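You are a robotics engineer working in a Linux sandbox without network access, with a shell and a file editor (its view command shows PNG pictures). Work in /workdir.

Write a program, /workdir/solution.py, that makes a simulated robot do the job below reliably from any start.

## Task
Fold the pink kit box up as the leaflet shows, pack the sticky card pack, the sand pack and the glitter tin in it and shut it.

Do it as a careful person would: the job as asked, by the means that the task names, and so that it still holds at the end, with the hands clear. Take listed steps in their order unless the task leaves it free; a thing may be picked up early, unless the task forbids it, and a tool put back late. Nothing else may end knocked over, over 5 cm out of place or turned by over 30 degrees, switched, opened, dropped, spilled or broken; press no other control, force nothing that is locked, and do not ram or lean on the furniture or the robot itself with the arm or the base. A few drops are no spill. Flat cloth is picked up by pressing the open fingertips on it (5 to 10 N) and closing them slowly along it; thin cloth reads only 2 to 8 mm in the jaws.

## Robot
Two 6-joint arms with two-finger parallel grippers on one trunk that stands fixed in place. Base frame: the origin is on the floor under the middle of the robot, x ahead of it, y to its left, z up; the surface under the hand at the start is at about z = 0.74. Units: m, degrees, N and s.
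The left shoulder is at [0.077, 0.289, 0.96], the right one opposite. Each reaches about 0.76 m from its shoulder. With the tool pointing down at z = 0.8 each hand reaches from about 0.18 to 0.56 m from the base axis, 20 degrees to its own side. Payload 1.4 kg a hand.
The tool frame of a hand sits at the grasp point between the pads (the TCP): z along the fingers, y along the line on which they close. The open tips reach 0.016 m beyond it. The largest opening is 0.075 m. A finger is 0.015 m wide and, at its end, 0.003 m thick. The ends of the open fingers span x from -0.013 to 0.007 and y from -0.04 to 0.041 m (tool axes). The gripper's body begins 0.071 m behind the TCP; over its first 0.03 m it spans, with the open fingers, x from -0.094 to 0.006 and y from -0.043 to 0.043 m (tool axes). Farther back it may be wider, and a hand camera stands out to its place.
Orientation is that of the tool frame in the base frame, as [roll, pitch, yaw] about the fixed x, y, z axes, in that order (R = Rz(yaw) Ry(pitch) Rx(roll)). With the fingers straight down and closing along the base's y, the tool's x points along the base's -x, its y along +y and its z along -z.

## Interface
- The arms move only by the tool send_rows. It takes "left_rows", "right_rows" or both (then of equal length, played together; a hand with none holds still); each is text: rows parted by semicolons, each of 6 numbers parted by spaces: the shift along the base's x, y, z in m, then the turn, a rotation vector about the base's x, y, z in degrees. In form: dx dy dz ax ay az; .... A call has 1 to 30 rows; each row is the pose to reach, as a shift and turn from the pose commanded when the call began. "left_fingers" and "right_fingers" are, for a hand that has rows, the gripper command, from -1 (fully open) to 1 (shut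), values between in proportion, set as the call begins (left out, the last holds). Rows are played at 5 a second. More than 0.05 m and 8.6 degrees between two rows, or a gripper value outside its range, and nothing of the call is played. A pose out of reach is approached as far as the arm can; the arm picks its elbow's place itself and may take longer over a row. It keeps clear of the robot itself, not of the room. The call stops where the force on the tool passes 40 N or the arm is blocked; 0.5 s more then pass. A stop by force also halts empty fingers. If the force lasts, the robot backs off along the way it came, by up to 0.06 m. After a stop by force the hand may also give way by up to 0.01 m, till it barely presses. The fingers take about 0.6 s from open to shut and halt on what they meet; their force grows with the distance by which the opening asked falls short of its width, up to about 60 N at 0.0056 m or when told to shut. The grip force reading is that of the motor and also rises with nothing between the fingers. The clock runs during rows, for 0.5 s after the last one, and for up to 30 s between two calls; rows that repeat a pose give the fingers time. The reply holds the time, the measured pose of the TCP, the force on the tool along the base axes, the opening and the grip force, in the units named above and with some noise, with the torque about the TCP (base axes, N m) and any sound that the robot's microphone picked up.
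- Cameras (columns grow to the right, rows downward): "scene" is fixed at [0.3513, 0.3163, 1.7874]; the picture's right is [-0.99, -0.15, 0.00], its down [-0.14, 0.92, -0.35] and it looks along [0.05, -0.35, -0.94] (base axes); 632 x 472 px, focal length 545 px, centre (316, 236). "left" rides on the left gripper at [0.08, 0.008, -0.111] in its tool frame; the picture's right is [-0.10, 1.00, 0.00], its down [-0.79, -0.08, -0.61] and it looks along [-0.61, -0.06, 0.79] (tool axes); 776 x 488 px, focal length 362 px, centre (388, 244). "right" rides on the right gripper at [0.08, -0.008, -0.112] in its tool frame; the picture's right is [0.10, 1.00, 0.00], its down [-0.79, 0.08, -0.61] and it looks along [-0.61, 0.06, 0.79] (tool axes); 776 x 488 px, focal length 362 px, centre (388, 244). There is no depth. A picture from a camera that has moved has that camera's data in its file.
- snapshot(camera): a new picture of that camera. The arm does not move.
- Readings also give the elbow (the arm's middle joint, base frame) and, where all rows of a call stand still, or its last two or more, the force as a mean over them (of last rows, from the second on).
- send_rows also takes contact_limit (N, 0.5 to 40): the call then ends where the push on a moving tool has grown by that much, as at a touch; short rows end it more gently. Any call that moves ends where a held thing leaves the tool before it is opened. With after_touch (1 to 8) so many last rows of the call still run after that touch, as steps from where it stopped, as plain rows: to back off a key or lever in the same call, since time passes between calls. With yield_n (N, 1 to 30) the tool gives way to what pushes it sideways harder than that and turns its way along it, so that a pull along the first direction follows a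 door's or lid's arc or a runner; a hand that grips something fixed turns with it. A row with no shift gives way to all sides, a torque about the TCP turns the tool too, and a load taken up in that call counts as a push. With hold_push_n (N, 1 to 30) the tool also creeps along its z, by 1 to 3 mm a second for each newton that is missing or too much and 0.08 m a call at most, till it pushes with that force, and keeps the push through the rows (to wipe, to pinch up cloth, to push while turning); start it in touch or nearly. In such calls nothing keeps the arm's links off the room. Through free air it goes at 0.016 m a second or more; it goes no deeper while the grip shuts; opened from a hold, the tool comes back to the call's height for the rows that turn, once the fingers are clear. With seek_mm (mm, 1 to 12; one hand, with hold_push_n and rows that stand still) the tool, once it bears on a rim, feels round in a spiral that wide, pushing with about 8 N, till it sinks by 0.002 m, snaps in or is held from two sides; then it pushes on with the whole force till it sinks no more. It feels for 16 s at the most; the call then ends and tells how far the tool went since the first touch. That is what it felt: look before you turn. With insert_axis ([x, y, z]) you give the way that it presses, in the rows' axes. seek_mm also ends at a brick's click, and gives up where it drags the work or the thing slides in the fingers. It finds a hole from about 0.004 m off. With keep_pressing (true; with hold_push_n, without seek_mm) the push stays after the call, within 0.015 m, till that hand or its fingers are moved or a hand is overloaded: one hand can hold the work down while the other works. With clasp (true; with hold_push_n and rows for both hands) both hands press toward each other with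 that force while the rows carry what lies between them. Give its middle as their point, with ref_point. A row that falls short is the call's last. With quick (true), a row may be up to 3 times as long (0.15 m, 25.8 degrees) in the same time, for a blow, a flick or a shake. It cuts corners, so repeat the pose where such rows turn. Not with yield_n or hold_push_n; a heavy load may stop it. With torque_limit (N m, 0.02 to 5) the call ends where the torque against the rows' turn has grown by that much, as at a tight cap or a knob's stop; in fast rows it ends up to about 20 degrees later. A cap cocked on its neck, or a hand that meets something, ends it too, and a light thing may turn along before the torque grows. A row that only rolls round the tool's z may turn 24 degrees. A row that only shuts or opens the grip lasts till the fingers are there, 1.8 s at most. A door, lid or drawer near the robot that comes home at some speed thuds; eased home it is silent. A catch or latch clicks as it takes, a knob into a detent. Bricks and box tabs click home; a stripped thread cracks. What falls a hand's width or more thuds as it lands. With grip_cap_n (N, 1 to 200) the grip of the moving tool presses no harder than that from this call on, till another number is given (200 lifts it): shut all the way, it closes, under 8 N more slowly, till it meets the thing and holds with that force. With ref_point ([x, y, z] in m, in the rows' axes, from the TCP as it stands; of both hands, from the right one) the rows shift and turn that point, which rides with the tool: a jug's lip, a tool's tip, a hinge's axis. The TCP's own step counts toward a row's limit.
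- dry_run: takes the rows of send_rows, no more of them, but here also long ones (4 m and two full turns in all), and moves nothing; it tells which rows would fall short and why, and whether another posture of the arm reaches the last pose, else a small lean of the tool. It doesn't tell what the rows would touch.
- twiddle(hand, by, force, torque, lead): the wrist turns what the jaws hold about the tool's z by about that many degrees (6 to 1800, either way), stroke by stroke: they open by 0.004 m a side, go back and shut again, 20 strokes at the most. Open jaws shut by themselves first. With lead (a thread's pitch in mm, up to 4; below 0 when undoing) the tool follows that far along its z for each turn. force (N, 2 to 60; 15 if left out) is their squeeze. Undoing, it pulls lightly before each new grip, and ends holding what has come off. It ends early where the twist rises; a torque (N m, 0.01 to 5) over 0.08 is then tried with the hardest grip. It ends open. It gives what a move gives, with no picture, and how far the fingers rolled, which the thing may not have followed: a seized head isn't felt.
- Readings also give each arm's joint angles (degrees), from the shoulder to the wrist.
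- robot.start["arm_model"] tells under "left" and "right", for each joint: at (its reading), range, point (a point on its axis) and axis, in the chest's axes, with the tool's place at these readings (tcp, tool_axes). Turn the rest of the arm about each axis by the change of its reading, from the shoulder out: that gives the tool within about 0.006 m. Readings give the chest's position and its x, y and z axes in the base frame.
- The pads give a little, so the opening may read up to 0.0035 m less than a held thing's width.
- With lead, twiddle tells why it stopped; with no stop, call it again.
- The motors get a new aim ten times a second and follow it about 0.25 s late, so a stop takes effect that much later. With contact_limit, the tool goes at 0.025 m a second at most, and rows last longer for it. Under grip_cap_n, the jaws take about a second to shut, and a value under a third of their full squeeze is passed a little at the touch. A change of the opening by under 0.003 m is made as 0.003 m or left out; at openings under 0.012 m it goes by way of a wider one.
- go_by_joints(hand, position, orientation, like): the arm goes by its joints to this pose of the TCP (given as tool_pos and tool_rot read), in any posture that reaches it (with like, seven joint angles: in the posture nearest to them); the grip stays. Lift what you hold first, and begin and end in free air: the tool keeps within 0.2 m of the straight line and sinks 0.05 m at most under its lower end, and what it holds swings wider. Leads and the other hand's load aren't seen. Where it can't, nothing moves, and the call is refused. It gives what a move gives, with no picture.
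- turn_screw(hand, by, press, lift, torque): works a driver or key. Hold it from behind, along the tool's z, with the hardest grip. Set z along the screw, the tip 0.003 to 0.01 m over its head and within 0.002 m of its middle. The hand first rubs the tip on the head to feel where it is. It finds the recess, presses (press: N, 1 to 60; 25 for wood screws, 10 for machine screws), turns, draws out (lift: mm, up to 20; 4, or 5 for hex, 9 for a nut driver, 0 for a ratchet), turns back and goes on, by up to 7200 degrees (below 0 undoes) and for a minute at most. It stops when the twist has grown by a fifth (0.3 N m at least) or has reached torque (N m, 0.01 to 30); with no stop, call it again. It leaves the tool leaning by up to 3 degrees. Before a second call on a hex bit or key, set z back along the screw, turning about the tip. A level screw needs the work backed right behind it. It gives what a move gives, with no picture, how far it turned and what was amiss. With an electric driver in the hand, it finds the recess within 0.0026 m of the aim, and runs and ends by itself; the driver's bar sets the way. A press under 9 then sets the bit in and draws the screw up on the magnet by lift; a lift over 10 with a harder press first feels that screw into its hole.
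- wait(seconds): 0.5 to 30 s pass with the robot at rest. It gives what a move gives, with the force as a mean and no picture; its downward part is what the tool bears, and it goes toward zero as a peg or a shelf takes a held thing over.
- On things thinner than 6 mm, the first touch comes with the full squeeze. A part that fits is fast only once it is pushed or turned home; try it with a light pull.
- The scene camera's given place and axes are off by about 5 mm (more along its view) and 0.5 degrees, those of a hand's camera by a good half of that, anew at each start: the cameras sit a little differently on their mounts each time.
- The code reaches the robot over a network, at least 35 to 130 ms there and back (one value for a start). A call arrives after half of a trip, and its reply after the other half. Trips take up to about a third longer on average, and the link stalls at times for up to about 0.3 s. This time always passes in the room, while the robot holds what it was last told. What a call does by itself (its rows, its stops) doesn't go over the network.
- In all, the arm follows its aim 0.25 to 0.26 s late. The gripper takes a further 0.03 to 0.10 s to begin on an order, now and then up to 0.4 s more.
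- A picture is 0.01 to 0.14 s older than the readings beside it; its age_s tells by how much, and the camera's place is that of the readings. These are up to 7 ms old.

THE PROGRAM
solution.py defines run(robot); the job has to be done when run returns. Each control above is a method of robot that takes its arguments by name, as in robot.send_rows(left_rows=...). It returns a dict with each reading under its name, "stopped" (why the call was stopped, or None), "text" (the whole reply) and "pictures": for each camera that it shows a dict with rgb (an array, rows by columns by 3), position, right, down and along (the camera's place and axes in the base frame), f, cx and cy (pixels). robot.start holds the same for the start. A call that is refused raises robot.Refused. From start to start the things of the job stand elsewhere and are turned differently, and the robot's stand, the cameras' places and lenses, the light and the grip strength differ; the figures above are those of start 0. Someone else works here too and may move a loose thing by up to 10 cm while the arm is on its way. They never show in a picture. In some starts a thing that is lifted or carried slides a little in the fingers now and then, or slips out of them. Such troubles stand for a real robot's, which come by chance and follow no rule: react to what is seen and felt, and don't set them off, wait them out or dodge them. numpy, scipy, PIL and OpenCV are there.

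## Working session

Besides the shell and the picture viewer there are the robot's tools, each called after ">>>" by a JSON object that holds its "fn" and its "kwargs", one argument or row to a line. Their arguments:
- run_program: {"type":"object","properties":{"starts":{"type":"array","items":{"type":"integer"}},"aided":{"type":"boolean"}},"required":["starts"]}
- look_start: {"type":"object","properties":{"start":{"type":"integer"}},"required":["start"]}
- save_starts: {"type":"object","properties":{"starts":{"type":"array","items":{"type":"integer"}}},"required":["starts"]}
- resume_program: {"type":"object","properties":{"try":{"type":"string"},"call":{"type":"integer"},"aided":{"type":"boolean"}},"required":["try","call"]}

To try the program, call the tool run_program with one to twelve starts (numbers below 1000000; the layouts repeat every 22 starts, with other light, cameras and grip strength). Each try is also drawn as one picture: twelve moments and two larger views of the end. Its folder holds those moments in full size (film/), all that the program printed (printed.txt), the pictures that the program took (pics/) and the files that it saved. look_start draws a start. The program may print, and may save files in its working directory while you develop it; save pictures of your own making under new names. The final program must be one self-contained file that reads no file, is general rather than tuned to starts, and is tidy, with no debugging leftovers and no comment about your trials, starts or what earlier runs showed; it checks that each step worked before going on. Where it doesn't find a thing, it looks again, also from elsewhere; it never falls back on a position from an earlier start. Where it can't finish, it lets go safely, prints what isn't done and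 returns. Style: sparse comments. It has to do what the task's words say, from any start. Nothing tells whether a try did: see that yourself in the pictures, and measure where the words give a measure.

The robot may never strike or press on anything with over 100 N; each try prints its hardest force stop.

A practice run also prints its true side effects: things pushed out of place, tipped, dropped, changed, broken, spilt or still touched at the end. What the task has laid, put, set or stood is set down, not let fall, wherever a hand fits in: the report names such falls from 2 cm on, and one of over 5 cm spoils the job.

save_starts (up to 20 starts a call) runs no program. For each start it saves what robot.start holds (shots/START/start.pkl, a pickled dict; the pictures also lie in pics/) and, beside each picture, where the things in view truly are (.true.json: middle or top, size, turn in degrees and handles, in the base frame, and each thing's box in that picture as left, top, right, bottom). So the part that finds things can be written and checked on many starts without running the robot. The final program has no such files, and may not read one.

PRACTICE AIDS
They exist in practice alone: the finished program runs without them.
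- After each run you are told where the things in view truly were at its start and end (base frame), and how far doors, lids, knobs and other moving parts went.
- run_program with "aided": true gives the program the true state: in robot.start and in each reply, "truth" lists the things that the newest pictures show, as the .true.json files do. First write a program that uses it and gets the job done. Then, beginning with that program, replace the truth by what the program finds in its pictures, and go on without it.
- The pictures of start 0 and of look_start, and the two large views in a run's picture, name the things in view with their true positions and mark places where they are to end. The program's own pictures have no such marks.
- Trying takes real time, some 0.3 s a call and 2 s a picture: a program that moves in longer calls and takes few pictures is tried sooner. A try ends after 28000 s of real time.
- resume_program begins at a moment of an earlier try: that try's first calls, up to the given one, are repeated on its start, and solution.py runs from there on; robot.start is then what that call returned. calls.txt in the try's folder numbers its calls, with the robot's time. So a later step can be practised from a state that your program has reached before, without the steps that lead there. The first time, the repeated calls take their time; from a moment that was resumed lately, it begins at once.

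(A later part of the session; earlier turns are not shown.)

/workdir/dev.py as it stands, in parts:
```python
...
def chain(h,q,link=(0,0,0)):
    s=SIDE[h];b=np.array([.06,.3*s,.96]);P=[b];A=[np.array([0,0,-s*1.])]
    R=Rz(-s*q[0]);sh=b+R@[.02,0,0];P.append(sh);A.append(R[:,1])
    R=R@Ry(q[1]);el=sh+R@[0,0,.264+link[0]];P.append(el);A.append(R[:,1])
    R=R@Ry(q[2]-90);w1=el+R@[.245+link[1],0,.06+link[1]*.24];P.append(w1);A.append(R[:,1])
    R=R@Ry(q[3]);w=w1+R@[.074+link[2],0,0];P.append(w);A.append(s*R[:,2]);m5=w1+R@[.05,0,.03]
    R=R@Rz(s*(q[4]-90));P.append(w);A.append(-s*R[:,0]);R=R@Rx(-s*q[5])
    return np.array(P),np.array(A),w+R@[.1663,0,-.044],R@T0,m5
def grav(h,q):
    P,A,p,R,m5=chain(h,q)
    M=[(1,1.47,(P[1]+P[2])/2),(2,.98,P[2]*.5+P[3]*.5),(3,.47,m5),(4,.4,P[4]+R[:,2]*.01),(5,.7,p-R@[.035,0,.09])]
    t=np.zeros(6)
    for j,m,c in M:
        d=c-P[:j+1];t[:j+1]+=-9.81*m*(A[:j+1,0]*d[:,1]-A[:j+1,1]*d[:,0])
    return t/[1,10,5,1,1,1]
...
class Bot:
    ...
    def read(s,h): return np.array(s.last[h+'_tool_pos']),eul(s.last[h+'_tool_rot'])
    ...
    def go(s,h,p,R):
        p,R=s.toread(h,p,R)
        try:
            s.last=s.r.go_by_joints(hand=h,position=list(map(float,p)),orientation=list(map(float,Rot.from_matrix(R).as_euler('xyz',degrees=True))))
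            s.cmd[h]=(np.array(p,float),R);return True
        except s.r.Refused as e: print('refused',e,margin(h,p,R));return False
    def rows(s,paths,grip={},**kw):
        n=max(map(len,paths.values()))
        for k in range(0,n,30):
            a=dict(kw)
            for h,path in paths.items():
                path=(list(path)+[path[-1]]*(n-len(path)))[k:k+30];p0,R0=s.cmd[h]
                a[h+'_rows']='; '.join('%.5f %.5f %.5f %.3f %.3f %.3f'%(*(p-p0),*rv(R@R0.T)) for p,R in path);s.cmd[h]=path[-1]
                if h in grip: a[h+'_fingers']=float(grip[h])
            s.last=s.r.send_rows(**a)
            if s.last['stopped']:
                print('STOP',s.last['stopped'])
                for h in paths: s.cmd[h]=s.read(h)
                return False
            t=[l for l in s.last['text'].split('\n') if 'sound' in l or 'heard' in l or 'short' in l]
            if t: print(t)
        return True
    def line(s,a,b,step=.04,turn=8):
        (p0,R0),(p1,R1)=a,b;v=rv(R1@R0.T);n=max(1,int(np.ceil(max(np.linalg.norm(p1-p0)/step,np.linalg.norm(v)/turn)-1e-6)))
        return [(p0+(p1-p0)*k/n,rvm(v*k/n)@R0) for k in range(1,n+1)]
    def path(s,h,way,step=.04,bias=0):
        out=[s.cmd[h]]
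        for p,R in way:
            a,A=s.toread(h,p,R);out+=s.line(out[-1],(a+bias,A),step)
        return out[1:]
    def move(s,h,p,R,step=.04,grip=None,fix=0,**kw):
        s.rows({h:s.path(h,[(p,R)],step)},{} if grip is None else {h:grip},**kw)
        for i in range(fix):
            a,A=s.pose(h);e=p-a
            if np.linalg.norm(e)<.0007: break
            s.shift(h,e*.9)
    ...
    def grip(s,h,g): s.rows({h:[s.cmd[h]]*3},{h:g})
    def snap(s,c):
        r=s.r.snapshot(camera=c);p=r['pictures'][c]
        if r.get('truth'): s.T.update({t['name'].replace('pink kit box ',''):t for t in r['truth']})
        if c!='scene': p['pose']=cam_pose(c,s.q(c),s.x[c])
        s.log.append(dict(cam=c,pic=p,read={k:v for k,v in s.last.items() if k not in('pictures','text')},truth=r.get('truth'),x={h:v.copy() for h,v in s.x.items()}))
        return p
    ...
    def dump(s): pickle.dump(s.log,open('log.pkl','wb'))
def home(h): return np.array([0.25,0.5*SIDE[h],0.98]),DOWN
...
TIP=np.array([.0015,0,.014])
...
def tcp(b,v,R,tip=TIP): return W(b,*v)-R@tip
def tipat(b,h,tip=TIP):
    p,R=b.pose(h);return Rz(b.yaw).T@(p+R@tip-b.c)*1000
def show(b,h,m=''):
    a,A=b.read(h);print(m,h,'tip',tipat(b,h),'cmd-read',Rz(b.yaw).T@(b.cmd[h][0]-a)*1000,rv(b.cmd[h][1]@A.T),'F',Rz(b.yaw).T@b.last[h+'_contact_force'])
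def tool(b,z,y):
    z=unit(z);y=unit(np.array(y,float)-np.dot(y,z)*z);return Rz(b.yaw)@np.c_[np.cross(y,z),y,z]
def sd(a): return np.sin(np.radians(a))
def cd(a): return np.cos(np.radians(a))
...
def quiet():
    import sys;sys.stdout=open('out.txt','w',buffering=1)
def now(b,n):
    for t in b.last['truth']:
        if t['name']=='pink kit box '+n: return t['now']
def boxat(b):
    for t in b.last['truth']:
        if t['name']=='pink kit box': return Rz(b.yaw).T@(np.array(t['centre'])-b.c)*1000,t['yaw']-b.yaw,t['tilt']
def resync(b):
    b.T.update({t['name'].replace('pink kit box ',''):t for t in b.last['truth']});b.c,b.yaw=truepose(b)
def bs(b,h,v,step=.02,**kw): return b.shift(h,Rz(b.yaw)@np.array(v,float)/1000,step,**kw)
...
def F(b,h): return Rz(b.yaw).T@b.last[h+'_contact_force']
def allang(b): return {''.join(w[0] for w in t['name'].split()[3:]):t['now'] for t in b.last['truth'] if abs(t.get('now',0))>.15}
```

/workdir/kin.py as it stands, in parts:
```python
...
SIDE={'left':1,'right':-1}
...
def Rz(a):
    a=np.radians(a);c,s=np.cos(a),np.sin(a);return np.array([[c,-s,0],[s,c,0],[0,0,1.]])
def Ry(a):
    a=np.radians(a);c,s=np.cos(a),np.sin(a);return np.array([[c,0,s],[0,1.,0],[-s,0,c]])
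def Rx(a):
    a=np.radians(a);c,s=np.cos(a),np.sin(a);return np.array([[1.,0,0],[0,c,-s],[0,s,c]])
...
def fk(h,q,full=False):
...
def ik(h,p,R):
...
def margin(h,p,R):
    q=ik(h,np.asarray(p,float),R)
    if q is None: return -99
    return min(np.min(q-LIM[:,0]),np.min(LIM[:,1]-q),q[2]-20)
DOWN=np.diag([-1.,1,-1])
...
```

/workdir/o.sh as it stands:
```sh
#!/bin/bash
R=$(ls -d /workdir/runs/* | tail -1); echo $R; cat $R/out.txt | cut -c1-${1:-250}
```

>>> {"fn": "resume_program", "kwargs": {
  "try": "007_start1",
  "call": 35,
  "aided": true
}}

```text
start 1: the program ran to its end; ended at 89 s after 54 calls; force stops 0; side effects: kit box is still touched; picture: runs/014_start1/film.png
truly, at the start (base frame, m): pink kit box middle [0.416, -0.038, 0.741], turned -92.0 degrees; sticky card pack middle [0.37, -0.352, 0.748], turned 7.0 degrees; pink kit box inside top [0.417, -0.038, 0.743], turned -92.0 degrees; sand pack middle [0.609, 0.262, 0.749], turned 132.0 degrees; glitter tin middle [0.383, 0.231, 0.749], turned -76.0 degrees; pink kit box right front ear middle [0.319, -0.134, 0.741], turned to -0.0 degrees (shut 90.0, open 0.0); pink kit box right side middle [0.413, -0.137, 0.741], turned to -0.0 degrees (shut 90.0, open 0.0); pink kit box front wall middle [0.324, -0.035, 0.741], turned to -0.0 degrees (shut 90.0, open 0.0); pink kit box right back ear middle [0.504, -0.139, 0.741], turned to 0.0 degrees (shut 90.0, open 0.0); pink kit box wall top middle [0.298, -0.035, 0.741], turned to -0.0 degrees (shut 90.0, open 0.0); pink kit box left front ear middle [0.324, 0.064, 0.741], turned to -0.0 degrees (shut 90.0, open 0.0); pink kit box inner wall middle [0.273, -0.034, 0.741], turned to 0.0 degrees (shut 90.0, open 0.0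); pink kit box left side middle [0.419, 0.061, 0.741], turned to -0.0 degrees (shut 90.0, open 0.0); pink kit box back wall middle [0.507, -0.04, 0.741], turned to -0.0 degrees (shut 90.0, open 0.0); pink kit box right lid wing middle [0.594, -0.132, 0.741], turned to 0.0 degrees (shut 90.0, open 0.0); pink kit box left back ear middle [0.51, 0.058, 0.741], turned to 0.0 degrees (shut 90.0, open 0.0)
truly, at the end (base frame, m): pink kit box middle [0.416, -0.036, 0.741], turned -91.0 degrees; sticky card pack middle [0.37, -0.352, 0.748], turned 7.0 degrees; pink kit box inside top [0.417, -0.036, 0.743], turned -91.0 degrees; sand pack middle [0.609, 0.262, 0.749], turned 132.0 degrees; glitter tin middle [0.383, 0.231, 0.749], turned -76.0 degrees; pink kit box right side middle [0.413, -0.136, 0.741], turned to 0.0 degrees (shut 90.0, open 0.0); pink kit box left side middle [0.418, 0.063, 0.741], turned to -0.0 degrees (shut 90.0, open 0.0); pink kit box right back ear middle [0.505, -0.137, 0.742], turned to 0.0 degrees (shut 90.0, open 0.0); pink kit box right front ear middle [0.319, -0.133, 0.742], turned to -0.0 degrees (shut 90.0, open 0.0); pink kit box left back ear middle [0.509, 0.061, 0.742], turned to 0.0 degrees (shut 90.0, open 0.0); pink kit box front wall middle [0.324, -0.034, 0.742], turned to 0.0 degrees (shut 90.0, open 0.0); pink kit box back wall middle [0.507, -0.038, 0.741], turned to 0.0 degrees (shut 90.0, open 0.0); pink kit box left front ear middle [0.324, 0.065, 0.742], turned to 0.0 degrees (shut 90.0, open 0.0); pink kit box wall top middle [0.298, -0.034, 0.742], turned to -0.0 degrees (shut 90.0, open 0.0); pink kit box inner wall middle [0.272, -0.033, 0.742], turned to -0.0 degrees (shut 90.0, open 0.0); pink kit box right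 lid wing middle [0.595, -0.129, 0.742], turned to 0.0 degrees (shut 90.0, open 0.0)
truly, parts that move: pink kit box right front ear turns from 90 (shut) to 0 (open) degrees: -0 at the start, -0 to -0 on the way, -0 at the end; pink kit box right side turns from 90 (shut) to 0 (open) degrees: -0 at the start, -0 to -0 on the way, 0 at the end; pink kit box front wall turns from 90 (shut) to 0 (open) degrees: -0 at the start, -0 to -0 on the way, 0 at the end; pink kit box right back ear turns from 90 (shut) to 0 (open) degrees: 0 at the start, 0 to 0 on the way, 0 at the end; pink kit box wall top turns from 90 (shut) to 0 (open) degrees: -0 at the start, -0 to -0 on the way, -0 at the end; pink kit box left front ear turns from 90 (shut) to 0 (open) degrees: -0 at the start, -0 to -0 on the way, 0 at the end; pink kit box inner wall turns from 90 (shut) to 0 (open) degrees: 0 at the start, 0 to 0 on the way, -0 at the end; pink kit box left side turns from 90 (shut) to 0 (open) degrees: -0 at the start, -0 to 9.8 on the way, -0 at the end
```

```bash
cd /workdir; ./o.sh
```

```text
/workdir/runs/014_start1
 right tip [49.5 -1.9 -1.8] cmd-read [ -0.7   3.  -10.1] [-0.4 -1.  -0.5] F [ 5.9 -0.6 25. ]
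== 3 1 22 [-126.4    1.8   -0.9] [3.  5.8 2.9]
[-119.8    0.9   -0.6] [-10.6  -5.7   4.3] {} [-1. -0.  1.]
   1 [-119.5    0.4] [-10.2   1. ] {'ls': 0.4} 0.1 [-1. -0.  1.]
   2 [-119.6    0.9] [-5.9 -1.4] {'ls': 0.4} 0.6 [-1. -0.  1.]
   3 [-119.5    2. ] [-8.8 -0.6] {'ls': 1.9} 0.5 [-1. -0.  1.]
   4 [-119.3    3.1] [-8.4 -2.6] {'ls': 2.8} 0.9 [-1. -0.  1.]
   5 [-119.3    4.6] [-7.8 -3.3] {'ls': 4.5} 1.1 [-1. -0.  1.]
   6 [-119.1    6. ] [-7.4 -4.2] {'ls': 6.0} 1.3 [-1. -0.  1.]
   7 [-109.7    9.5] [ 1.6 -2.7] {'ls': 0.4} 9.1 [-1. -0.  1.]
== 3 1 32 [-126.5    1.4   -0.5] [-0.5 -1.5  0.4]
[-118.     1.4    0.5] [-13.7  -6.2   3. ] {} [-0.4 -0.   1. ]
   0 [-117.9    0.8] [-12.9   2.3] {} 0.8 [-0.4 -0.   1. ]
   1 [-117.8    2. ] [-10.8   1. ] {} 2.0 [-0.4 -0.   1. ]
   2 [-94.5   3.4] [-1.8  0. ] {} 3.4 [-0.4 -0.   1. ]
   3 [-90.7   4.3] [ 4.7 -2.3] {} 4.3 [-0.4 -0.   1. ]
   4 [-90.4   5.5] [-0.9 -3.2] {} 5.5 [-0.4 -0.   1. ]
== -6 1 22 [-127.4    1.4   -0.7] [1.1 1.  2.6]
[-119.7    1.     0.2] [-12.   -7.7   1.4] {'ls': 0.5} [0.2 0.2 1. ]
   0 [-119.6    0.6] [-9.3  1. ] {'ls': 0.8} 0.0 [0.2 0.2 1. ]
   1 [-119.5    1.2] [-8.6 -1.2] {'ls': 1.3} 0.2 [0.2 0.2 1. ]
   2 [-119.4    2.5] [-6.9 -2.7] {'ls': 2.3} 0.7 [-0.8  0.2  1. ]
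   3 [-119.3    3.3] [-5.7 -3.9] {'ls': 3.2} 0.8 [-0.8  0.2  1. ]
   4 [-119.3    4.2] [-6.2 -4.8] {'ls': 4.0} 1.0 [-0.8  0.2  1. ]
   5 [-119.     5.9] [-5.6 -4.5] {'ls': 6.0} 1.2 [-0.8  0.2  1. ]
   6 [-118.8    8.2] [-5.9 -5.3] {'ls': 9.1} 1.1 [-0.8  0.2  1. ]
   7 [-118.5    9.5] [-5.2 -5. ] {'ls': 9.8} 1.9 [-0.8  0.2  1. ]
   8 [-105.7   12.8] [ 1.1 -3. ] {} 12.8 [-0.8  0.2  1. ]
```

```bash
cd /workdir; ls runs/014_start1 runs/014_start1/film runs/014_start1/pics | head -40; cat runs/014_start1/pics/*scene.json | head -30
```

```text
runs/014_start1:
calls.txt
film
film.png
out.txt
pics
printed.txt
solution.py

runs/014_start1/film:
00_31s.png
01_33s.png
02_38s.png
03_43s.png
04_50s.png
05_56s.png
06_67s.png
07_72s.png
08_78s.png
09_83s.png
10_89s.png
11_89s.png

runs/014_start1/pics:
043_scene.json
043_scene.png
{"position": [0.1963, -0.2379, 2.1298], "right": [0.675, -0.7378, 0.0], "down": [-0.7206, -0.6592, -0.2149], "along": [0.1586, 0.1451, -0.9766], "f": 568.9, "cx": 316.0, "cy": 236.0, "age_s": 0.094}
```

View /workdir/runs/014_start1/film.png

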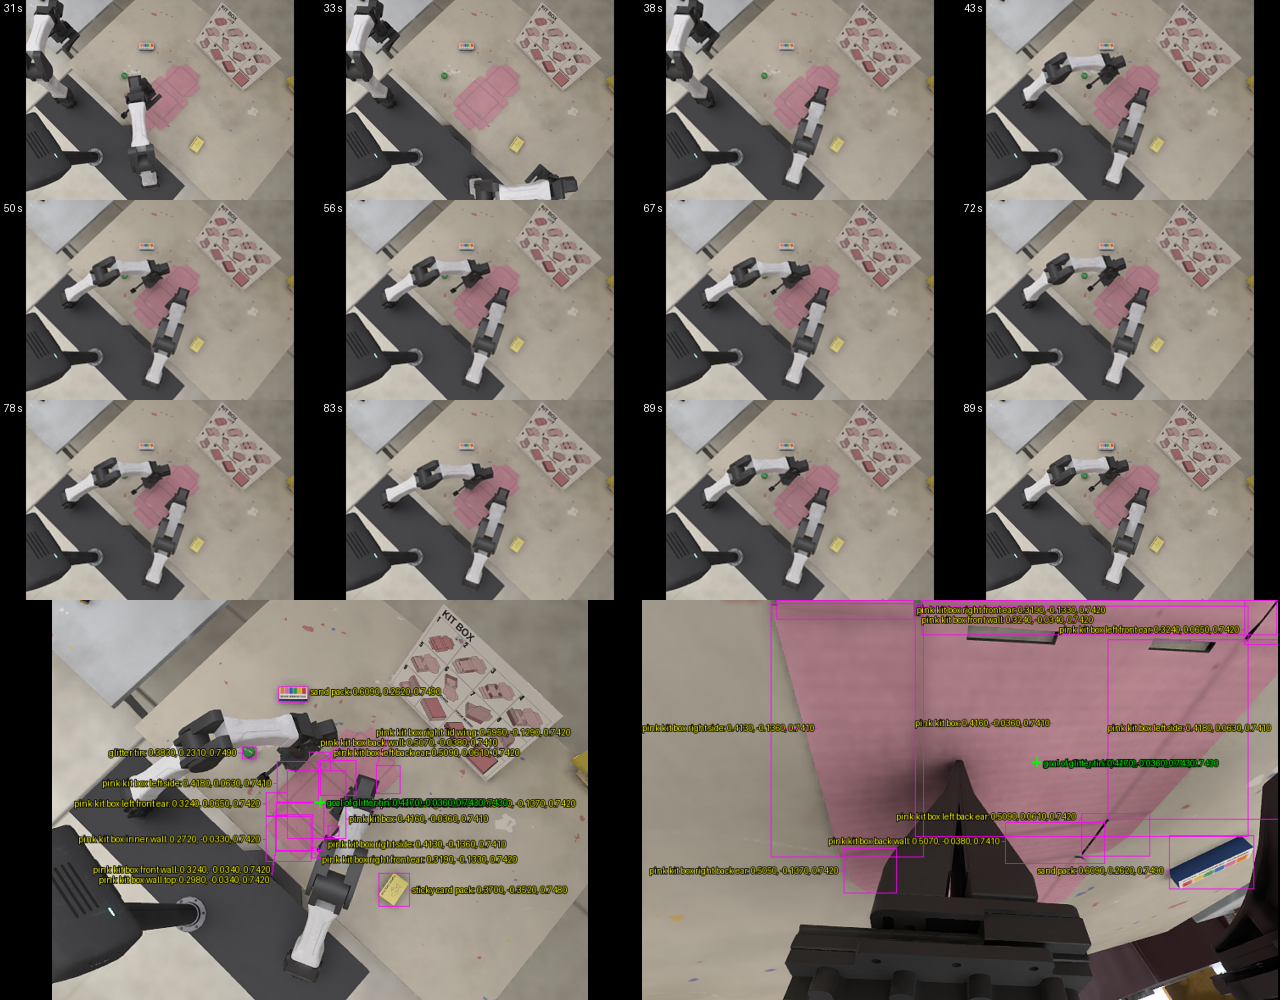

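```bash
cd /workdir; cat > solution.py <<'E'
import sys
sys.path.insert(0,'/workdir')
from dev import *
def run(robot):
    quiet();b=Bot(robot,'/workdir/tmp/s0.pkl');b.snap('scene')
    Rr=tool(b,[-sd(20),0.15,-cd(20)],[-1,0,0])
    b.go('right',tcp(b,(55,0,60),Rr),Rr);b.grip('right',1)
    b.move('right',tcp(b,(55,0,10),Rr),Rr,fix=2);bs(b,'right',[0,0,-22],.004);show(b,'right')
    for tilt,g,push,grow,mode in [(3,-1,14,3,'y'),(12,-1,14,3,'y'),(3,1,14,3,'y'),(0,0,14,3,'x'),(15,0,14,3,'x')]:
        if mode=='y':
            Rl=tool(b,[sd(tilt),0.0,-cd(tilt)],[-1,0,0]);tip=TIP+[0,.0375*(g<0),0]
        else:
            Rl=tool(b,[sd(tilt),0.0,-cd(tilt)],[0,-1,0]);tip=np.array([.005,0,.014])
            if Rl[:,0]@Rz(b.yaw)[:,0]<0: Rl=Rl@Rz(180)
        y=0
        if not b.go('left',tcp(b,(-135,y,60),Rl,tip),Rl): continue
        b.move('left',tcp(b,(-135,y,40),Rl,tip),Rl,grip=g)
        b.move('left',tcp(b,(-127,y,8),Rl,tip),Rl,fix=2);bs(b,'left',[0,0,-11],.003);bs(b,'left',[0,0,2])
        print('==',tilt,g,push,mode,tipat(b,'left',tip),F(b,'left'))
        bs(b,'left',[4+push,0,0],.003);print(tipat(b,'left',tip),F(b,'left'),allang(b),boxat(b)[0])
        for i in range(30):
            a=now(b,'left side')
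            bs(b,'left',[2*sd(a)+grow*(a>1.3),0,2*cd(a)]);t=tipat(b,'left',tip);a=now(b,'left side')
            if t[2]>.3: print('  ',i,t[[0,2]],F(b,'left')[[0,2]],allang(b),'%.1f'%(t[2]-45*sd(a)),boxat(b)[0][0].round(1))
            if t[2]-45*sd(a)>4.5 or a>40: break
        bs(b,'left',[-40,0,20]);resync(b);print(allang(b));bs(b,'left',[0,0,50])
        if now(b,'left side')>5: break
E
```

```text
(no output)
```

>>> {"fn": "resume_program", "kwargs": {
  "try": "007_start1",
  "call": 35,
  "aided": true
}}

```text
start 1: the program ran to its end; ended at 61 s after 28 calls; force stops 0; side effects: kit box is still touched; picture: runs/015_start1/film.png
truly, at the start (base frame, m): pink kit box middle [0.416, -0.038, 0.741], turned -92.0 degrees; sticky card pack middle [0.37, -0.352, 0.748], turned 7.0 degrees; pink kit box inside top [0.417, -0.038, 0.743], turned -92.0 degrees; sand pack middle [0.609, 0.262, 0.749], turned 132.0 degrees; glitter tin middle [0.383, 0.231, 0.749], turned -76.0 degrees; pink kit box right front ear middle [0.319, -0.134, 0.741], turned to -0.0 degrees (shut 90.0, open 0.0); pink kit box right side middle [0.413, -0.137, 0.741], turned to -0.0 degrees (shut 90.0, open 0.0); pink kit box front wall middle [0.324, -0.035, 0.741], turned to -0.0 degrees (shut 90.0, open 0.0); pink kit box right back ear middle [0.504, -0.139, 0.741], turned to 0.0 degrees (shut 90.0, open 0.0); pink kit box wall top middle [0.298, -0.035, 0.741], turned to -0.0 degrees (shut 90.0, open 0.0); pink kit box left front ear middle [0.324, 0.064, 0.741], turned to -0.0 degrees (shut 90.0, open 0.0); pink kit box inner wall middle [0.273, -0.034, 0.741], turned to 0.0 degrees (shut 90.0, open 0.0); pink kit box left side middle [0.419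, 0.061, 0.741], turned to -0.0 degrees (shut 90.0, open 0.0); pink kit box back wall middle [0.507, -0.04, 0.741], turned to -0.0 degrees (shut 90.0, open 0.0); pink kit box right lid wing middle [0.594, -0.132, 0.741], turned to 0.0 degrees (shut 90.0, open 0.0); pink kit box left back ear middle [0.51, 0.058, 0.741], turned to 0.0 degrees (shut 90.0, open 0.0)
truly, at the end (base frame, m): pink kit box middle [0.416, -0.036, 0.741], turned -91.0 degrees; sticky card pack middle [0.37, -0.352, 0.748], turned 7.0 degrees; pink kit box inside top [0.417, -0.036, 0.743], turned -91.0 degrees; sand pack middle [0.609, 0.262, 0.749], turned 132.0 degrees; glitter tin middle [0.383, 0.231, 0.749], turned -76.0 degrees; pink kit box right side middle [0.413, -0.136, 0.742], turned to 0.7 degrees (shut 90.0, open 0.0); pink kit box left side middle [0.418, 0.062, 0.745], turned to 10.1 degrees (shut 90.0, open 0.0); pink kit box right back ear middle [0.504, -0.137, 0.742], turned to 0.0 degrees (shut 90.0, open 0.0); pink kit box right front ear middle [0.319, -0.133, 0.742], turned to 0.0 degrees (shut 90.0, open 0.0); pink kit box front wall middle [0.324, -0.034, 0.742], turned to 0.0 degrees (shut 90.0, open 0.0); pink kit box back wall middle [0.507, -0.039, 0.741], turned to 0.0 degrees (shut 90.0, open 0.0); pink kit box left back ear middle [0.509, 0.06, 0.745], turned to 0.0 degrees (shut 90.0, open 0.0); pink kit box wall top middle [0.298, -0.034, 0.742], turned to -0.0 degrees (shut 90.0, open 0.0); pink kit box left front ear middle [0.324, 0.064, 0.745], turned to -0.0 degrees (shut 90.0, open 0.0); pink kit box inner wall middle [0.272, -0.033, 0.742], turned to -0.0 degrees (shut 90.0, open 0.0); pink kit box right lid wing middle [0.595, -0.129, 0.742],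 turned to 0.0 degrees (shut 90.0, open 0.0)
truly, parts that move: pink kit box right front ear turns from 90 (shut) to 0 (open) degrees: -0 at the start, -0 to -0 on the way, 0 at the end; pink kit box right side turns from 90 (shut) to 0 (open) degrees: -0 at the start, -0 to 0.7 on the way, 0.7 at the end; pink kit box front wall turns from 90 (shut) to 0 (open) degrees: -0 at the start, -0 to -0 on the way, 0 at the end; pink kit box right back ear turns from 90 (shut) to 0 (open) degrees: 0 at the start, 0 to 0 on the way, 0 at the end; pink kit box wall top turns from 90 (shut) to 0 (open) degrees: -0 at the start, -0 to -0 on the way, -0 at the end; pink kit box left front ear turns from 90 (shut) to 0 (open) degrees: -0 at the start, -0 to -0 on the way, -0 at the end; pink kit box inner wall turns from 90 (shut) to 0 (open) degrees: 0 at the start, 0 to 0 on the way, -0 at the end; pink kit box left side turns from 90 (shut) to 0 (open) degrees: -0 at the start, -0 to 28.3 on the way, 10.1 at the end
```

```bash
cd /workdir; ./o.sh
```

```text
/workdir/runs/015_start1
 right tip [54.4 -2.3 -1.8] cmd-read [ -1.1   3.1 -10.5] [-0.4 -0.9 -0.3] F [ 8.6 -1.  26.7]
== 3 -1 14 y [-126.6    1.4   -0.9] [-1.3 -3.8  4.7]
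[-119.     1.     0.8] [-9.1 -7.3  6.4] {'ls': 1.9} [-1. -0.  1.]
   0 [-118.5    1.9] [-9.8  4.2] {'ls': 2.8} -0.3 -1.0
   1 [-118.2    3. ] [-11.   3.] {'ls': 4.0} -0.2 -1.0
   2 [-117.5    4.6] [-12.3   0.9] {'ls': 5.5} 0.3 -1.0
   3 [-116.9    6.8] [-13.6   0. ] {'ls': 8.1} 0.4 -1.0
   4 [-116.3    8.6] [-13.8  -0.1] {'ls': 10.6} 0.4 -1.0
   5 [-115.8   11.4] [-15.5  -0.3] {'ls': 12.7, 'rs': 0.3} 1.5 -1.0
   6 [-114.8   13.7] [-16.   -0.2] {'ls': 14.5, 'rs': 0.5, 'bw': 0.2} 2.4 -1.0
   7 [-114.1   15.7] [-17.6  -0.6] {'ls': 16.8, 'rs': 0.7, 'bw': 0.2} 2.7 -1.0
   8 [-112.3   18.4] [-16.9   0.4] {'ls': 23.7, 'rs': 0.7} 0.3 -1.0
   9 [-110.7   21.5] [-17.    1.7] {'ls': 28.3, 'rs': 0.7} 0.1 -1.0
   10 [-107.5   24.9] [-11.3   1.4] {'ls': 25.5, 'rs': 0.7} 5.5 -1.0
{'rs': 0.7, 'ls': 10.1}
```

```bash
cd /workdir; python3 - <<'E'
s=open('dev.py').read()
s=s.replace("""            s.last=s.r.send_rows(**a)
""","""            s.last=s.r.send_rows(**a)
            for h in paths: TR.append((h,s.cmd[h],s.read(h),np.r_[s.last[h+'_contact_force'],s.last[h+'_moment']],s.last['stopped']))
""")
s=s.replace("Z0=.74\n","Z0=.74;TR=[]\n")
open('dev.py','w').write(s)
E
cat > solution.py <<'E'
import sys
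sys.path.insert(0,'/workdir')
from dev import *
def run(robot):
    quiet();b=Bot(robot,'/workdir/tmp/s0.pkl');b.snap('scene')
    rng=np.random.default_rng(0)
    for h in SIDE:
        s=SIDE[h]
        for p,R in [((.4,.15*s,.85),DOWN),((.3,.05*s,.9),Rz(40*s)@Ry(-30)@DOWN),((.45,.2*s,.85),Rz(-50*s)@Rx(-30*s)@DOWN)]:
            b.go(h,np.array(p),R);q=ik(h,*b.cmd[h])
            for i in range(14):
                q=q+rng.choice([-1,1],6)*rng.uniform(.2,1.5,6)*[1,1,1,2,2,2]*(.3 if i%3==2 else 1)
                b.rows({h:b.line(b.cmd[h],fk(h,q),step=.01 if i%2 else .03)})
        b.go(h,*home(h))
    pickle.dump(TR,open('tr.pkl','wb'));del TR[:]
    Rr=tool(b,[-sd(30),0,-cd(30)],[0,-1,0])
    print(Rz(b.yaw).T@Rr,margin('right',tcp(b,(35,0,60),Rr),Rr))
    b.go('right',tcp(b,(35,0,60),Rr),Rr)
    b.move('right',tcp(b,(35,0,10),Rr),Rr,fix=2);bs(b,'right',[0,0,-22],.004);show(b,'right')
    for d in [(10,0,0),(10,0,0),(-20,0,0),(-20,0,0),(20,15,0),(0,-30,0),(0,15,0)]:
        bs(b,'right',d,.005);show(b,'right');print(boxat(b))
    pickle.dump(TR,open('tr2.pkl','wb'))
E
```

```text
(no output)
```

>>> {"fn": "resume_program", "kwargs": {
  "try": "007_start1",
  "call": 35,
  "aided": true
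}}

```text
start 1: the program ran to its end; ended at 134 s after 105 calls; force stops 0; side effects: kit box is still touched; picture: runs/016_start1/film.png
truly, at the start (base frame, m): pink kit box middle [0.416, -0.038, 0.741], turned -92.0 degrees; sticky card pack middle [0.37, -0.352, 0.748], turned 7.0 degrees; pink kit box inside top [0.417, -0.038, 0.743], turned -92.0 degrees; sand pack middle [0.609, 0.262, 0.749], turned 132.0 degrees; glitter tin middle [0.383, 0.231, 0.749], turned -76.0 degrees; pink kit box right front ear middle [0.319, -0.134, 0.741], turned to -0.0 degrees (shut 90.0, open 0.0); pink kit box right side middle [0.413, -0.137, 0.741], turned to -0.0 degrees (shut 90.0, open 0.0); pink kit box front wall middle [0.324, -0.035, 0.741], turned to -0.0 degrees (shut 90.0, open 0.0); pink kit box right back ear middle [0.504, -0.139, 0.741], turned to 0.0 degrees (shut 90.0, open 0.0); pink kit box wall top middle [0.298, -0.035, 0.741], turned to -0.0 degrees (shut 90.0, open 0.0); pink kit box left front ear middle [0.324, 0.064, 0.741], turned to -0.0 degrees (shut 90.0, open 0.0); pink kit box inner wall middle [0.273, -0.034, 0.741], turned to 0.0 degrees (shut 90.0, open 0.0); pink kit box left side middle [0.419, 0.061, 0.741], turned to -0.0 degrees (shut 90.0, open 0.0); pink kit box back wall middle [0.507, -0.04, 0.741], turned to -0.0 degrees (shut 90.0, open 0.0); pink kit box right lid wing middle [0.594, -0.132, 0.741], turned to 0.0 degrees (shut 90.0, open 0.0); pink kit box left back ear middle [0.51, 0.058, 0.741], turned to 0.0 degrees (shut 90.0, open 0.0)
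truly, at the end (base frame, m): pink kit box middle [0.425, -0.022, 0.741], turned -92.0 degrees; sticky card pack middle [0.37, -0.352, 0.748], turned 7.0 degrees; pink kit box inside top [0.427, -0.022, 0.743], turned -92.0 degrees; sand pack middle [0.609, 0.262, 0.749], turned 132.0 degrees; glitter tin middle [0.383, 0.231, 0.749], turned -76.0 degrees; pink kit box right side middle [0.421, -0.121, 0.742], turned to 0.1 degrees (shut 90.0, open 0.0); pink kit box back wall middle [0.517, -0.025, 0.742], turned to 0.1 degrees (shut 90.0, open 0.0); pink kit box right back ear middle [0.513, -0.124, 0.742], turned to 0.0 degrees (shut 90.0, open 0.0); pink kit box front wall middle [0.333, -0.019, 0.742], turned to 0.1 degrees (shut 90.0, open 0.0); pink kit box right front ear middle [0.327, -0.118, 0.742], turned to 0.0 degrees (shut 90.0, open 0.0); pink kit box wall top middle [0.307, -0.018, 0.742], turned to -0.0 degrees (shut 90.0, open 0.0); pink kit box left side middle [0.428, 0.077, 0.742], turned to 0.0 degrees (shut 90.0, open 0.0); pink kit box inner wall middle [0.282, -0.017, 0.742], turned to -0.0 degrees (shut 90.0, open 0.0); pink kit box left back ear middle [0.519, 0.074, 0.742], turned to 0.0 degrees (shut 90.0, open 0.0); pink kit box left front ear middle [0.334, 0.08, 0.742], turned to 0.0 degrees (shut 90.0, open 0.0); pink kit box lid middle [0.603, -0.028, 0.742], turned to -0.1 degrees (shut 90.0, open 0.0)
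truly, parts that move: pink kit box right front ear turns from 90 (shut) to 0 (open) degrees: -0 at the start, -0 to -0 on the way, 0 at the end; pink kit box right side turns from 90 (shut) to 0 (open) degrees: -0 at the start, -0 to 0.1 on the way, 0.1 at the end; pink kit box front wall turns from 90 (shut) to 0 (open) degrees: -0 at the start, -0 to 0.1 on the way, 0.1 at the end; pink kit box right back ear turns from 90 (shut) to 0 (open) degrees: 0 at the start, 0 to 0 on the way, 0 at the end; pink kit box wall top turns from 90 (shut) to 0 (open) degrees: -0 at the start, -0 to -0 on the way, -0 at the end; pink kit box left front ear turns from 90 (shut) to 0 (open) degrees: -0 at the start, -0 to -0 on the way, 0 at the end; pink kit box inner wall turns from 90 (shut) to 0 (open) degrees: 0 at the start, 0 to 0 on the way, -0 at the end; pink kit box left side turns from 90 (shut) to 0 (open) degrees: -0 at the start, -0 to -0 on the way, 0 at the end
```

```bash
cd /workdir; ./o.sh; cat > tmp/k.py <<'E'
import sys,glob;sys.path.insert(0,'/workdir')
from dev import *
np.set_printoptions(precision=2)
def jac(h,q):
    P,A,p,R,_=chain(h,q);return np.r_[np.cross(A,p-P).T,A.T]
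d=sorted(glob.glob('runs/*'))[-1]
for f in ['tr.pkl','tr2.pkl']:
  T=pickle.load(open(d+'/'+f,'rb'))
  for h in SIDE:
    D=[];Q=[];G=[];qq=[]
    for hh,c,r,w,st in T:
        if hh!=h: continue
        q=ik(h,*r);D.append(ik(h,*c)-q);Q.append(jac(h,q).T@w);G.append(grav(h,q));qq.append(ik(h,*c))
    if not D: continue
    D=np.array(D);Q=np.array(Q);G=np.array(G);V=np.diff(qq,axis=0,prepend=[qq[0]])
    for j in range(6):
        A=np.c_[D[:,j],np.ones(len(D))];x=np.linalg.lstsq(A,Q[:,j],rcond=None)[0]
        print(f,h,j,'K',x,'res %.3f'%np.std(A@x-Q[:,j]),'up',np.percentile(D[V[:,j]>.1,j],[10,50,90]) if f=='tr.pkl' else D[:,j],'down',np.percentile(D[V[:,j]<-.1,j],[10,50,90]) if f=='tr.pkl' else '')
E
python3 tmp/k.py
```

```text
/workdir/runs/016_start1
unreachable left [0.5 0.2 0.8]
refused it found no way there; nothing moved -99
['right hand out of reach, approached as far as the arm can: row 1 (row 1: joint 4 at its end (1 is at the shoulder); short by 0.009 m and 1.0 degrees)']
[[ 0.9  0.  -0.5]
 [-0.  -1.  -0. ]
 [-0.5  0.  -0.9]] 59.046574836323124
 right tip [34.3 -0.4 -1.6] cmd-read [ -2.1   1.8 -10.9] [ 0.2 -1.1  0.5] F [ 8.1 -2.2 30.6]
 right tip [35.5  0.6 -1.1] cmd-read [  5.8   0.8 -11.5] [-1.8 -0.9  0.5] F [ 4.9 -2.6 26.7]
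(array([0., 0., 1.]), 0.0, 0)
 right tip [37.7  1.9 -0.4] cmd-read [ 12.6  -0.6 -12.1] [-3.8 -0.8  0.6] F [ 0.5 -1.4 20.3]
(array([0., 0., 1.]), 0.0, 0)
 right tip [33.6 -0.4 -2.3] cmd-read [ -1.7   1.8 -10.2] [-0.6 -1.1  0.3] F [11.6 -4.9 30.5]
(array([0., 0., 1.]), 0.0, 0)
 right tip [20.9  0.8 -3. ] cmd-read [-7.6  1.  -9.8] [ 1.  -1.1  0.9] F [12.7  0.1 31.1]
(array([-13.1,   2.5,   1. ]), 0.0, 0)
 right tip [23.  11.4 -0.9] cmd-read [  8.2   4.6 -11.7] [-2.7 -1.6 -0. ] F [  5.9 -10.4  26.4]
(array([-16.3,   8.4,   1. ]), 0.0, 0)
 right tip [20.1  6.5  2.2] cmd-read [ 11.1 -18.2 -15.9] [-3.4  4.2 -0.4] F [ 6.6  4.5 22. ]
(array([-16.3,   8.4,   1. ]), 0.0, 0)
 right tip [21.   9.2  0.4] cmd-read [ 10.2  -7.1 -13.5] [-3.3  1.   0.1] F [ 3.4 -1.6 20.7]
(array([-16.3,   8.4,   1. ]), 0.0, 0)
tr.pkl left 0 K [-0.94 -0.04] res 0.379 up [-0.1   0.06  0.15] down [-0.17 -0.02  0.13]
tr.pkl left 1 K [-0.36  0.18] res 0.584 up [-0.05  0.24  0.46] down [-0.47 -0.27  0.04]
tr.pkl left 2 K [-1.78  0.16] res 1.285 up [-0.19  0.04  0.28] down [-0.45 -0.16  0.12]
tr.pkl left 3 K [0.1  0.12] res 1.015 up [0.19 0.52 0.84] down [-0.72 -0.37 -0.04]
tr.pkl left 4 K [ 0.01 -0.01] res 0.129 up [0.22 0.63 0.88] down [-0.78 -0.39  0.11]
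tr.pkl left 5 K [-0.03 -0.03] res 0.153 up [0.46 0.72 1.05] down [-0.84 -0.54  0.01]
tr.pkl right 0 K [ 0.18 -0.1 ] res 0.302 up [-0.06  0.06  0.18] down [-0.14 -0.09  0.09]
tr.pkl right 1 K [-0.44  0.14] res 0.645 up [-0.05  0.28  0.63] down [-0.3   0.03  0.53]
tr.pkl right 2 K [0.81 0.37] res 1.306 up [-1.4  -0.16  0.15] down [-2.81 -0.08  0.12]
tr.pkl right 3 K [-0.46  0.14] res 1.050 up [0.22 0.54 4.89] down [-0.66 -0.15  1.8 ]
tr.pkl right 4 K [-0.11  0.04] res 0.116 up [-0.16  0.55  0.84] down [-0.83 -0.61 -0.37]
tr.pkl right 5 K [ 0.04 -0.11] res 0.170 up [0.19 0.67 0.88] down [-0.91 -0.61 -0.05]
tr2.pkl right 0 K [-5.41 -0.24] res 0.641 up [ 0.07  0.06  0.13  0.23 -0.01 -0.11  0.5   0.66 -0.08  0.4   0.19] down 
tr2.pkl right 1 K [-7.14  0.96] res 0.724 up [0.35 0.3  0.03 1.61 1.35 1.05 1.5  1.66 1.34 1.33 1.21] down 
tr2.pkl right 2 K [-8.39  0.08] res 0.897 up [ 0.31 -0.09  0.06  0.63  0.53  0.44  0.33  0.41  0.19  0.4   0.47] down 
tr2.pkl right 3 K [-0.22 -0.09] res 0.548 up [-1.83 -0.67 -0.54 -3.09 -1.29  0.44 -2.48 -3.44 -1.16  3.39  1.14] down 
tr2.pkl right 4 K [-0.25 -0.11] res 0.208 up [-0.6  -0.51 -0.52  0.19  1.73  3.35  1.03 -0.41  2.93  1.32  2.33] down 
tr2.pkl right 5 K [-0.14  0.07] res 0.102 up [-0.71 -0.38 -0.41 -0.4  -1.34 -2.17 -0.21 -0.13 -1.23  0.33 -0.89] down 
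```

```bash
cd /workdir; cat > solution.py <<'E'
import sys
sys.path.insert(0,'/workdir')
from dev import *
def run(robot):
    quiet();b=Bot(robot,'/workdir/tmp/s0.pkl');b.snap('scene')
    rng=np.random.default_rng(0)
    for h in SIDE:
        s=SIDE[h]
        for p,R in [((.45,.40*s,.80),DOWN),((.3,.44*s,.80),Rz(70*s)@Ry(-15)@DOWN),((.5,.42*s,.80),Rz(-30*s)@Ry(-25)@Rx(-20*s)@DOWN)]:
            p=np.array(p);b.go(h,p,R);b.grip(h,1);p=p-[0,0,.06]-R@TIP;b.move(h,p+[0,0,.005],R);b.move(h,p-[0,0,.009],R,step=.005);p0,R0=b.cmd[h]
            for i in range(14):
                d=rng.uniform(-1,1,3)*[.016,.016,.003]
                b.rows({h:b.line(b.cmd[h],(p0+d,R0),step=.015)})
            b.move(h,p+[0,0,.06],R)
        b.go(h,*home(h))
    pickle.dump(TR,open('tr2.pkl','wb'))
E
```

```text
(no output)
```

>>> {"fn": "resume_program", "kwargs": {
  "try": "007_start1",
  "call": 35,
  "aided": false
}}

```text
start 1: the program ran to its end; ended at 150 s after 117 calls; force stops 0; side effects: none; picture: runs/017_start1/film.png
truly, at the start (base frame, m): pink kit box middle [0.416, -0.038, 0.741], turned -92.0 degrees; sticky card pack middle [0.37, -0.352, 0.748], turned 7.0 degrees; pink kit box inside top [0.417, -0.038, 0.743], turned -92.0 degrees; sand pack middle [0.609, 0.262, 0.749], turned 132.0 degrees; glitter tin middle [0.383, 0.231, 0.749], turned -76.0 degrees; pink kit box right front ear middle [0.319, -0.134, 0.741], turned to -0.0 degrees (shut 90.0, open 0.0); pink kit box right side middle [0.413, -0.137, 0.741], turned to -0.0 degrees (shut 90.0, open 0.0); pink kit box front wall middle [0.324, -0.035, 0.741], turned to -0.0 degrees (shut 90.0, open 0.0); pink kit box right back ear middle [0.504, -0.139, 0.741],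 turned to 0.0 degrees (shut 90.0, open 0.0); pink kit box wall top middle [0.298, -0.035, 0.741], turned to -0.0 degrees (shut 90.0, open 0.0); pink kit box left front ear middle [0.324, 0.064, 0.741], turned to -0.0 degrees (shut 90.0, open 0.0); pink kit box inner wall middle [0.273, -0.034, 0.741], turned to 0.0 degrees (shut 90.0, open 0.0); pink kit box left side middle [0.419, 0.061, 0.741], turned to -0.0 degrees (shut 90.0, open 0.0); pink kit box back wall middle [0.507, -0.04, 0.741], turned to -0.0 degrees (shut 90.0, open 0.0); pink kit box right lid wing middle [0.594, -0.132, 0.741], turned to 0.0 degrees (shut 90.0, open 0.0); pink kit box left back ear middle [0.51, 0.058, 0.741], turned to 0.0 degrees (shut 90.0, open 0.0)
truly, at the end (base frame, m): pink kit box middle [0.416, -0.038, 0.741], turned -92.0 degrees; sticky card pack middle [0.37, -0.352, 0.748], turned 7.0 degrees; pink kit box inside top [0.417, -0.038, 0.743], turned -92.0 degrees; sand pack middle [0.609, 0.262, 0.749], turned 132.0 degrees; glitter tin middle [0.383, 0.231, 0.749], turned -76.0 degrees
truly, parts that move: pink kit box right front ear turns from 90 (shut) to 0 (open) degrees: -0 at the start, -0 to -0 on the way, -0 at the end; pink kit box right side turns from 90 (shut) to 0 (open) degrees: -0 at the start, -0 to -0 on the way, -0 at the end; pink kit box front wall turns from 90 (shut) to 0 (open) degrees: -0 at the start, -0 to -0 on the way, -0 at the end; pink kit box right back ear turns from 90 (shut) to 0 (open) degrees: 0 at the start, 0 to 0 on the way, 0 at the end; pink kit box wall top turns from 90 (shut) to 0 (open) degrees: -0 at the start, -0 to -0 on the way, -0 at the end; pink kit box left front ear turns from 90 (shut) to 0 (open) degrees: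 -0 at the start, -0 to -0 on the way, -0 at the end; pink kit box inner wall turns from 90 (shut) to 0 (open) degrees: 0 at the start, 0 to 0 on the way, 0 at the end; pink kit box left side turns from 90 (shut) to 0 (open) degrees: -0 at the start, -0 to -0 on the way, -0 at the end
```

```bash
cd /workdir; ./o.sh; cat > tmp/k.py <<'E'
import sys,glob;sys.path.insert(0,'/workdir')
from dev import *
np.set_printoptions(precision=2)
def jac(h,q):
    P,A,p,R,_=chain(h,q);return np.r_[np.cross(A,p-P).T,A.T]
d=sorted(glob.glob('runs/*'))[-1]
T=pickle.load(open(d+'/tr2.pkl','rb'))
for h in SIDE:
    D=[];Q=[];Ws=[];Fe=[]
    for hh,c,r,w,st in T:
        if hh!=h or st: continue
        q=ik(h,*r);D.append(ik(h,*c)-q);Q.append(jac(h,q).T@w);Ws.append((w,q))
    D=np.array(D);Q=np.array(Q)
    for j in range(6):
        A=np.c_[D[:,j],np.ones(len(D))];x=np.linalg.lstsq(A,Q[:,j],rcond=None)[0]
        print(h,j,'K',x,'res %.3f'%np.std(A@x-Q[:,j]),'range',D[:,j].min().round(1),D[:,j].max().round(1))
    if h=='left':
        for i in range(2,17): print(D[i],Q[i],Ws[i][0])
E
python3 tmp/k.py
```

```text
/workdir/runs/017_start1
left 0 K [-3.2   0.17] res 0.517 range -0.5 0.7
left 1 K [-4.48 -1.32] res 1.765 range -0.8 1.2
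left 2 K [-3.26 -0.27] res 1.868 range -0.5 1.2
left 3 K [-0.46 -0.05] res 1.228 range -4.4 2.2
left 4 K [-0.25  0.02] res 0.179 range -3.2 4.2
left 5 K [-0.14  0.05] res 0.162 range -2.2 2.7
[ 0.09  0.52  0.31 -1.13  0.17  0.46] [ 0.15 -3.44 -0.83  1.08 -0.04 -0.02] [-2.7  -0.9  10.    0.01 -0.2  -0.06]
[ 0.22  0.96 -0.1  -1.56 -1.13  0.88] [-0.6  -4.72 -1.06  1.55  0.34 -0.14] [-4.5   0.7  13.8   0.03 -0.31 -0.1 ]
[-0.4   0.52  0.39  1.14  2.23 -1.59] [ 1.44 -5.46 -4.33 -1.21 -0.55  0.18] [ 7.5  -1.9  10.4   0.12 -0.09  0.04]
[-0.09  0.63 -0.09 -1.69  1.22 -0.72] [ 0.49 -2.31  0.79  2.12 -0.34  0.15] [-6.5  -3.    9.4  -0.08 -0.17  0.04]
[-0.05  0.96 -0.41 -3.84  1.26 -0.72] [ 0.52 -3.    0.79  2.6  -0.26  0.18] [-7.8  -3.4  11.7   0.02 -0.21  0.04]
[ 0.38  0.13  0.47 -2.72 -3.23  1.62] [-1.91 -3.55 -3.27 -1.27  0.93 -0.35] [ 5.6   6.4   5.5   0.   -0.06 -0.08]
[-0.43  0.75  0.25  0.16  2.18 -1.73] [ 1.9  -5.46 -4.35 -1.21 -0.73  0.23] [ 8.1  -2.9  10.3   0.12 -0.05  0.04]
[0.07 1.18 0.04 0.02 0.15 0.05] [ 0.17 -5.68 -3.14  0.12 -0.03 -0.02] [ 2.3   0.2  13.5  -0.01 -0.07 -0.03]
[-0.31  0.64  0.41  0.59  1.   -1.01] [ 1.13 -5.09 -4.19 -1.25 -0.42  0.13] [ 7.5  -1.1   9.4   0.07 -0.06  0.04]
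[ 0.16  0.45 -0.19 -0.88 -0.38  0.42] [-0.36 -0.09  1.85  1.92  0.16 -0.05] [-7.3  -0.7   4.   -0.01 -0.05 -0.06]
[-0.01  0.63 -0.51 -3.12  0.07 -0.28] [0.12 0.23 3.   3.05 0.01 0.06] [-11.2   -3.     5.4    0.04  -0.04  -0.05]
[ 0.17  0.53  0.73 -2.54 -0.6   0.53] [-0.4  -5.53 -3.94 -0.86  0.25 -0.11] [ 5.3   2.4  10.8   0.04 -0.21 -0.03]
[-0.01  0.66  0.12 -2.15 -0.59  0.05] [ 0.1  -2.67  0.67  2.23  0.07  0.08] [-7.   -2.   10.4   0.11 -0.14  0.  ]
[-0.41  0.29  0.32 -1.12  1.78 -1.43] [ 1.55 -4.05 -3.52 -1.19 -0.58  0.19] [ 7.6  -2.1   6.9   0.08  0.02  0.04]
[ 0.    0.67  0.53 -0.53  0.59 -0.31] [ 0.21 -5.83 -4.13 -0.79 -0.02  0.01] [ 5.8   0.9  11.9   0.05 -0.06  0.01]
right 0 K [-4.  0.] res 0.590 range -0.4 0.8
right 1 K [-4.96 -0.77] res 1.827 range -0.4 1.1
right 2 K [-4.25 -0.38] res 1.443 range -0.5 1.0
right 3 K [-0.39 -0.07] res 1.021 range -6.1 2.7
right 4 K [-0.28 -0.01] res 0.199 range -3.6 3.7
right 5 K [-0.19  0.01] res 0.150 range -1.6 2.4
```

```bash
cd /workdir; cat > tmp/k.py <<'E'
import sys,glob;sys.path.insert(0,'/workdir')
from dev import *
np.set_printoptions(precision=2)
def jac(h,q):
    P,A,p,R,_=chain(h,q);return np.r_[np.cross(A,p-P).T,A.T]
for f in ['runs/017_start1/tr2.pkl','runs/016_start1/tr.pkl']:
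  T=pickle.load(open(f,'rb'))
  for h in SIDE:
    D=[];Q=[];qq=[]
    for hh,c,r,w,st in T:
        if hh!=h or st: continue
        q=ik(h,*r);D.append(ik(h,*c)-q);Q.append(jac(h,q).T@w);qq.append(q)
    D=np.array(D);Q=np.array(Q);V=np.diff(qq,axis=0,prepend=[qq[0]])
    for j in range(6):
        m=(abs(V[:,j])>.25)&(abs(V[:,j])<6)
        A=np.c_[D[m,j],np.sign(V[m,j]),np.ones(m.sum())];x=np.linalg.lstsq(A,Q[m,j],rcond=None)[0]
        print(h,j,m.sum(),'K',x,'res %.3f'%np.std(A@x-Q[m,j]))
    if h=='left' and '017' in f:
        for j in (1,3): print(np.c_[D[:,j],V[:,j],Q[:,j]][3:17].T)
E
python3 tmp/k.py
```

```text
left 0 39 K [-2.93 -0.16  0.17] res 0.511
left 1 42 K [-5.75  1.49 -0.89] res 1.219
left 2 37 K [-2.75 -0.71 -0.67] res 1.474
left 3 37 K [-0.17  0.91  0.49] res 0.848
left 4 36 K [-0.22  0.15 -0.02] res 0.125
left 5 24 K [-0.23  0.18  0.03] res 0.175
[[ 0.96  0.52  0.63  0.96  0.13  0.75  1.18  0.64  0.45  0.63  0.53  0.66  0.29  0.67]
 [ 0.45 -3.37  3.9   2.56 -1.55 -3.77  0.01 -0.63  2.72  3.22 -2.19  0.21 -1.06 -1.37]
 [-4.72 -5.46 -2.31 -3.   -3.55 -5.46 -5.68 -5.09 -0.09  0.23 -5.53 -2.67 -4.05 -5.83]]
[[-1.56  1.14 -1.69 -3.84 -2.72  0.16  0.02  0.59 -0.88 -3.12 -2.54 -2.15 -1.12 -0.53]
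 [ 0.59 -5.05  6.19  4.23 -2.46 -6.23 -0.27 -0.73  4.48  5.1  -3.66  0.23 -1.46 -2.53]
 [ 1.55 -1.21  2.12  2.6  -1.27 -1.21  0.12 -1.25  1.92  3.05 -0.86  2.23 -1.19 -0.79]]
right 0 38 K [-3.89 -0.1  -0.05] res 0.542
right 1 47 K [-6.72  1.39  0.13] res 1.197
right 2 37 K [-2.93 -0.93 -0.82] res 1.185
right 3 36 K [-0.23  0.71  0.12] res 0.755
right 4 38 K [-0.22  0.19 -0.05] res 0.139
right 5 26 K [-0.24  0.13 -0.01] res 0.139
left 0 33 K [-0.71 -0.17 -0.03] res 0.354
left 1 20 K [-1.17  0.22  0.24] res 0.553
left 2 26 K [-1.53 -0.72  0.39] res 0.945
left 3 32 K [ 0.12 -0.    0.06] res 0.990
left 4 27 K [ 0.12 -0.08 -0.  ] res 0.136
left 5 30 K [ 0.03 -0.06 -0.01] res 0.159
right 0 31 K [-0.37 -0.09 -0.08] res 0.263
right 1 24 K [-0.81  0.1   0.27] res 0.599
right 2 29 K [ 0.74 -0.88  0.53] res 1.121
right 3 24 K [-1.35  0.63  0.28] res 1.018
right 4 32 K [-0.01 -0.07  0.03] res 0.125
right 5 26 K [ 0.13 -0.09 -0.12] res 0.139
```

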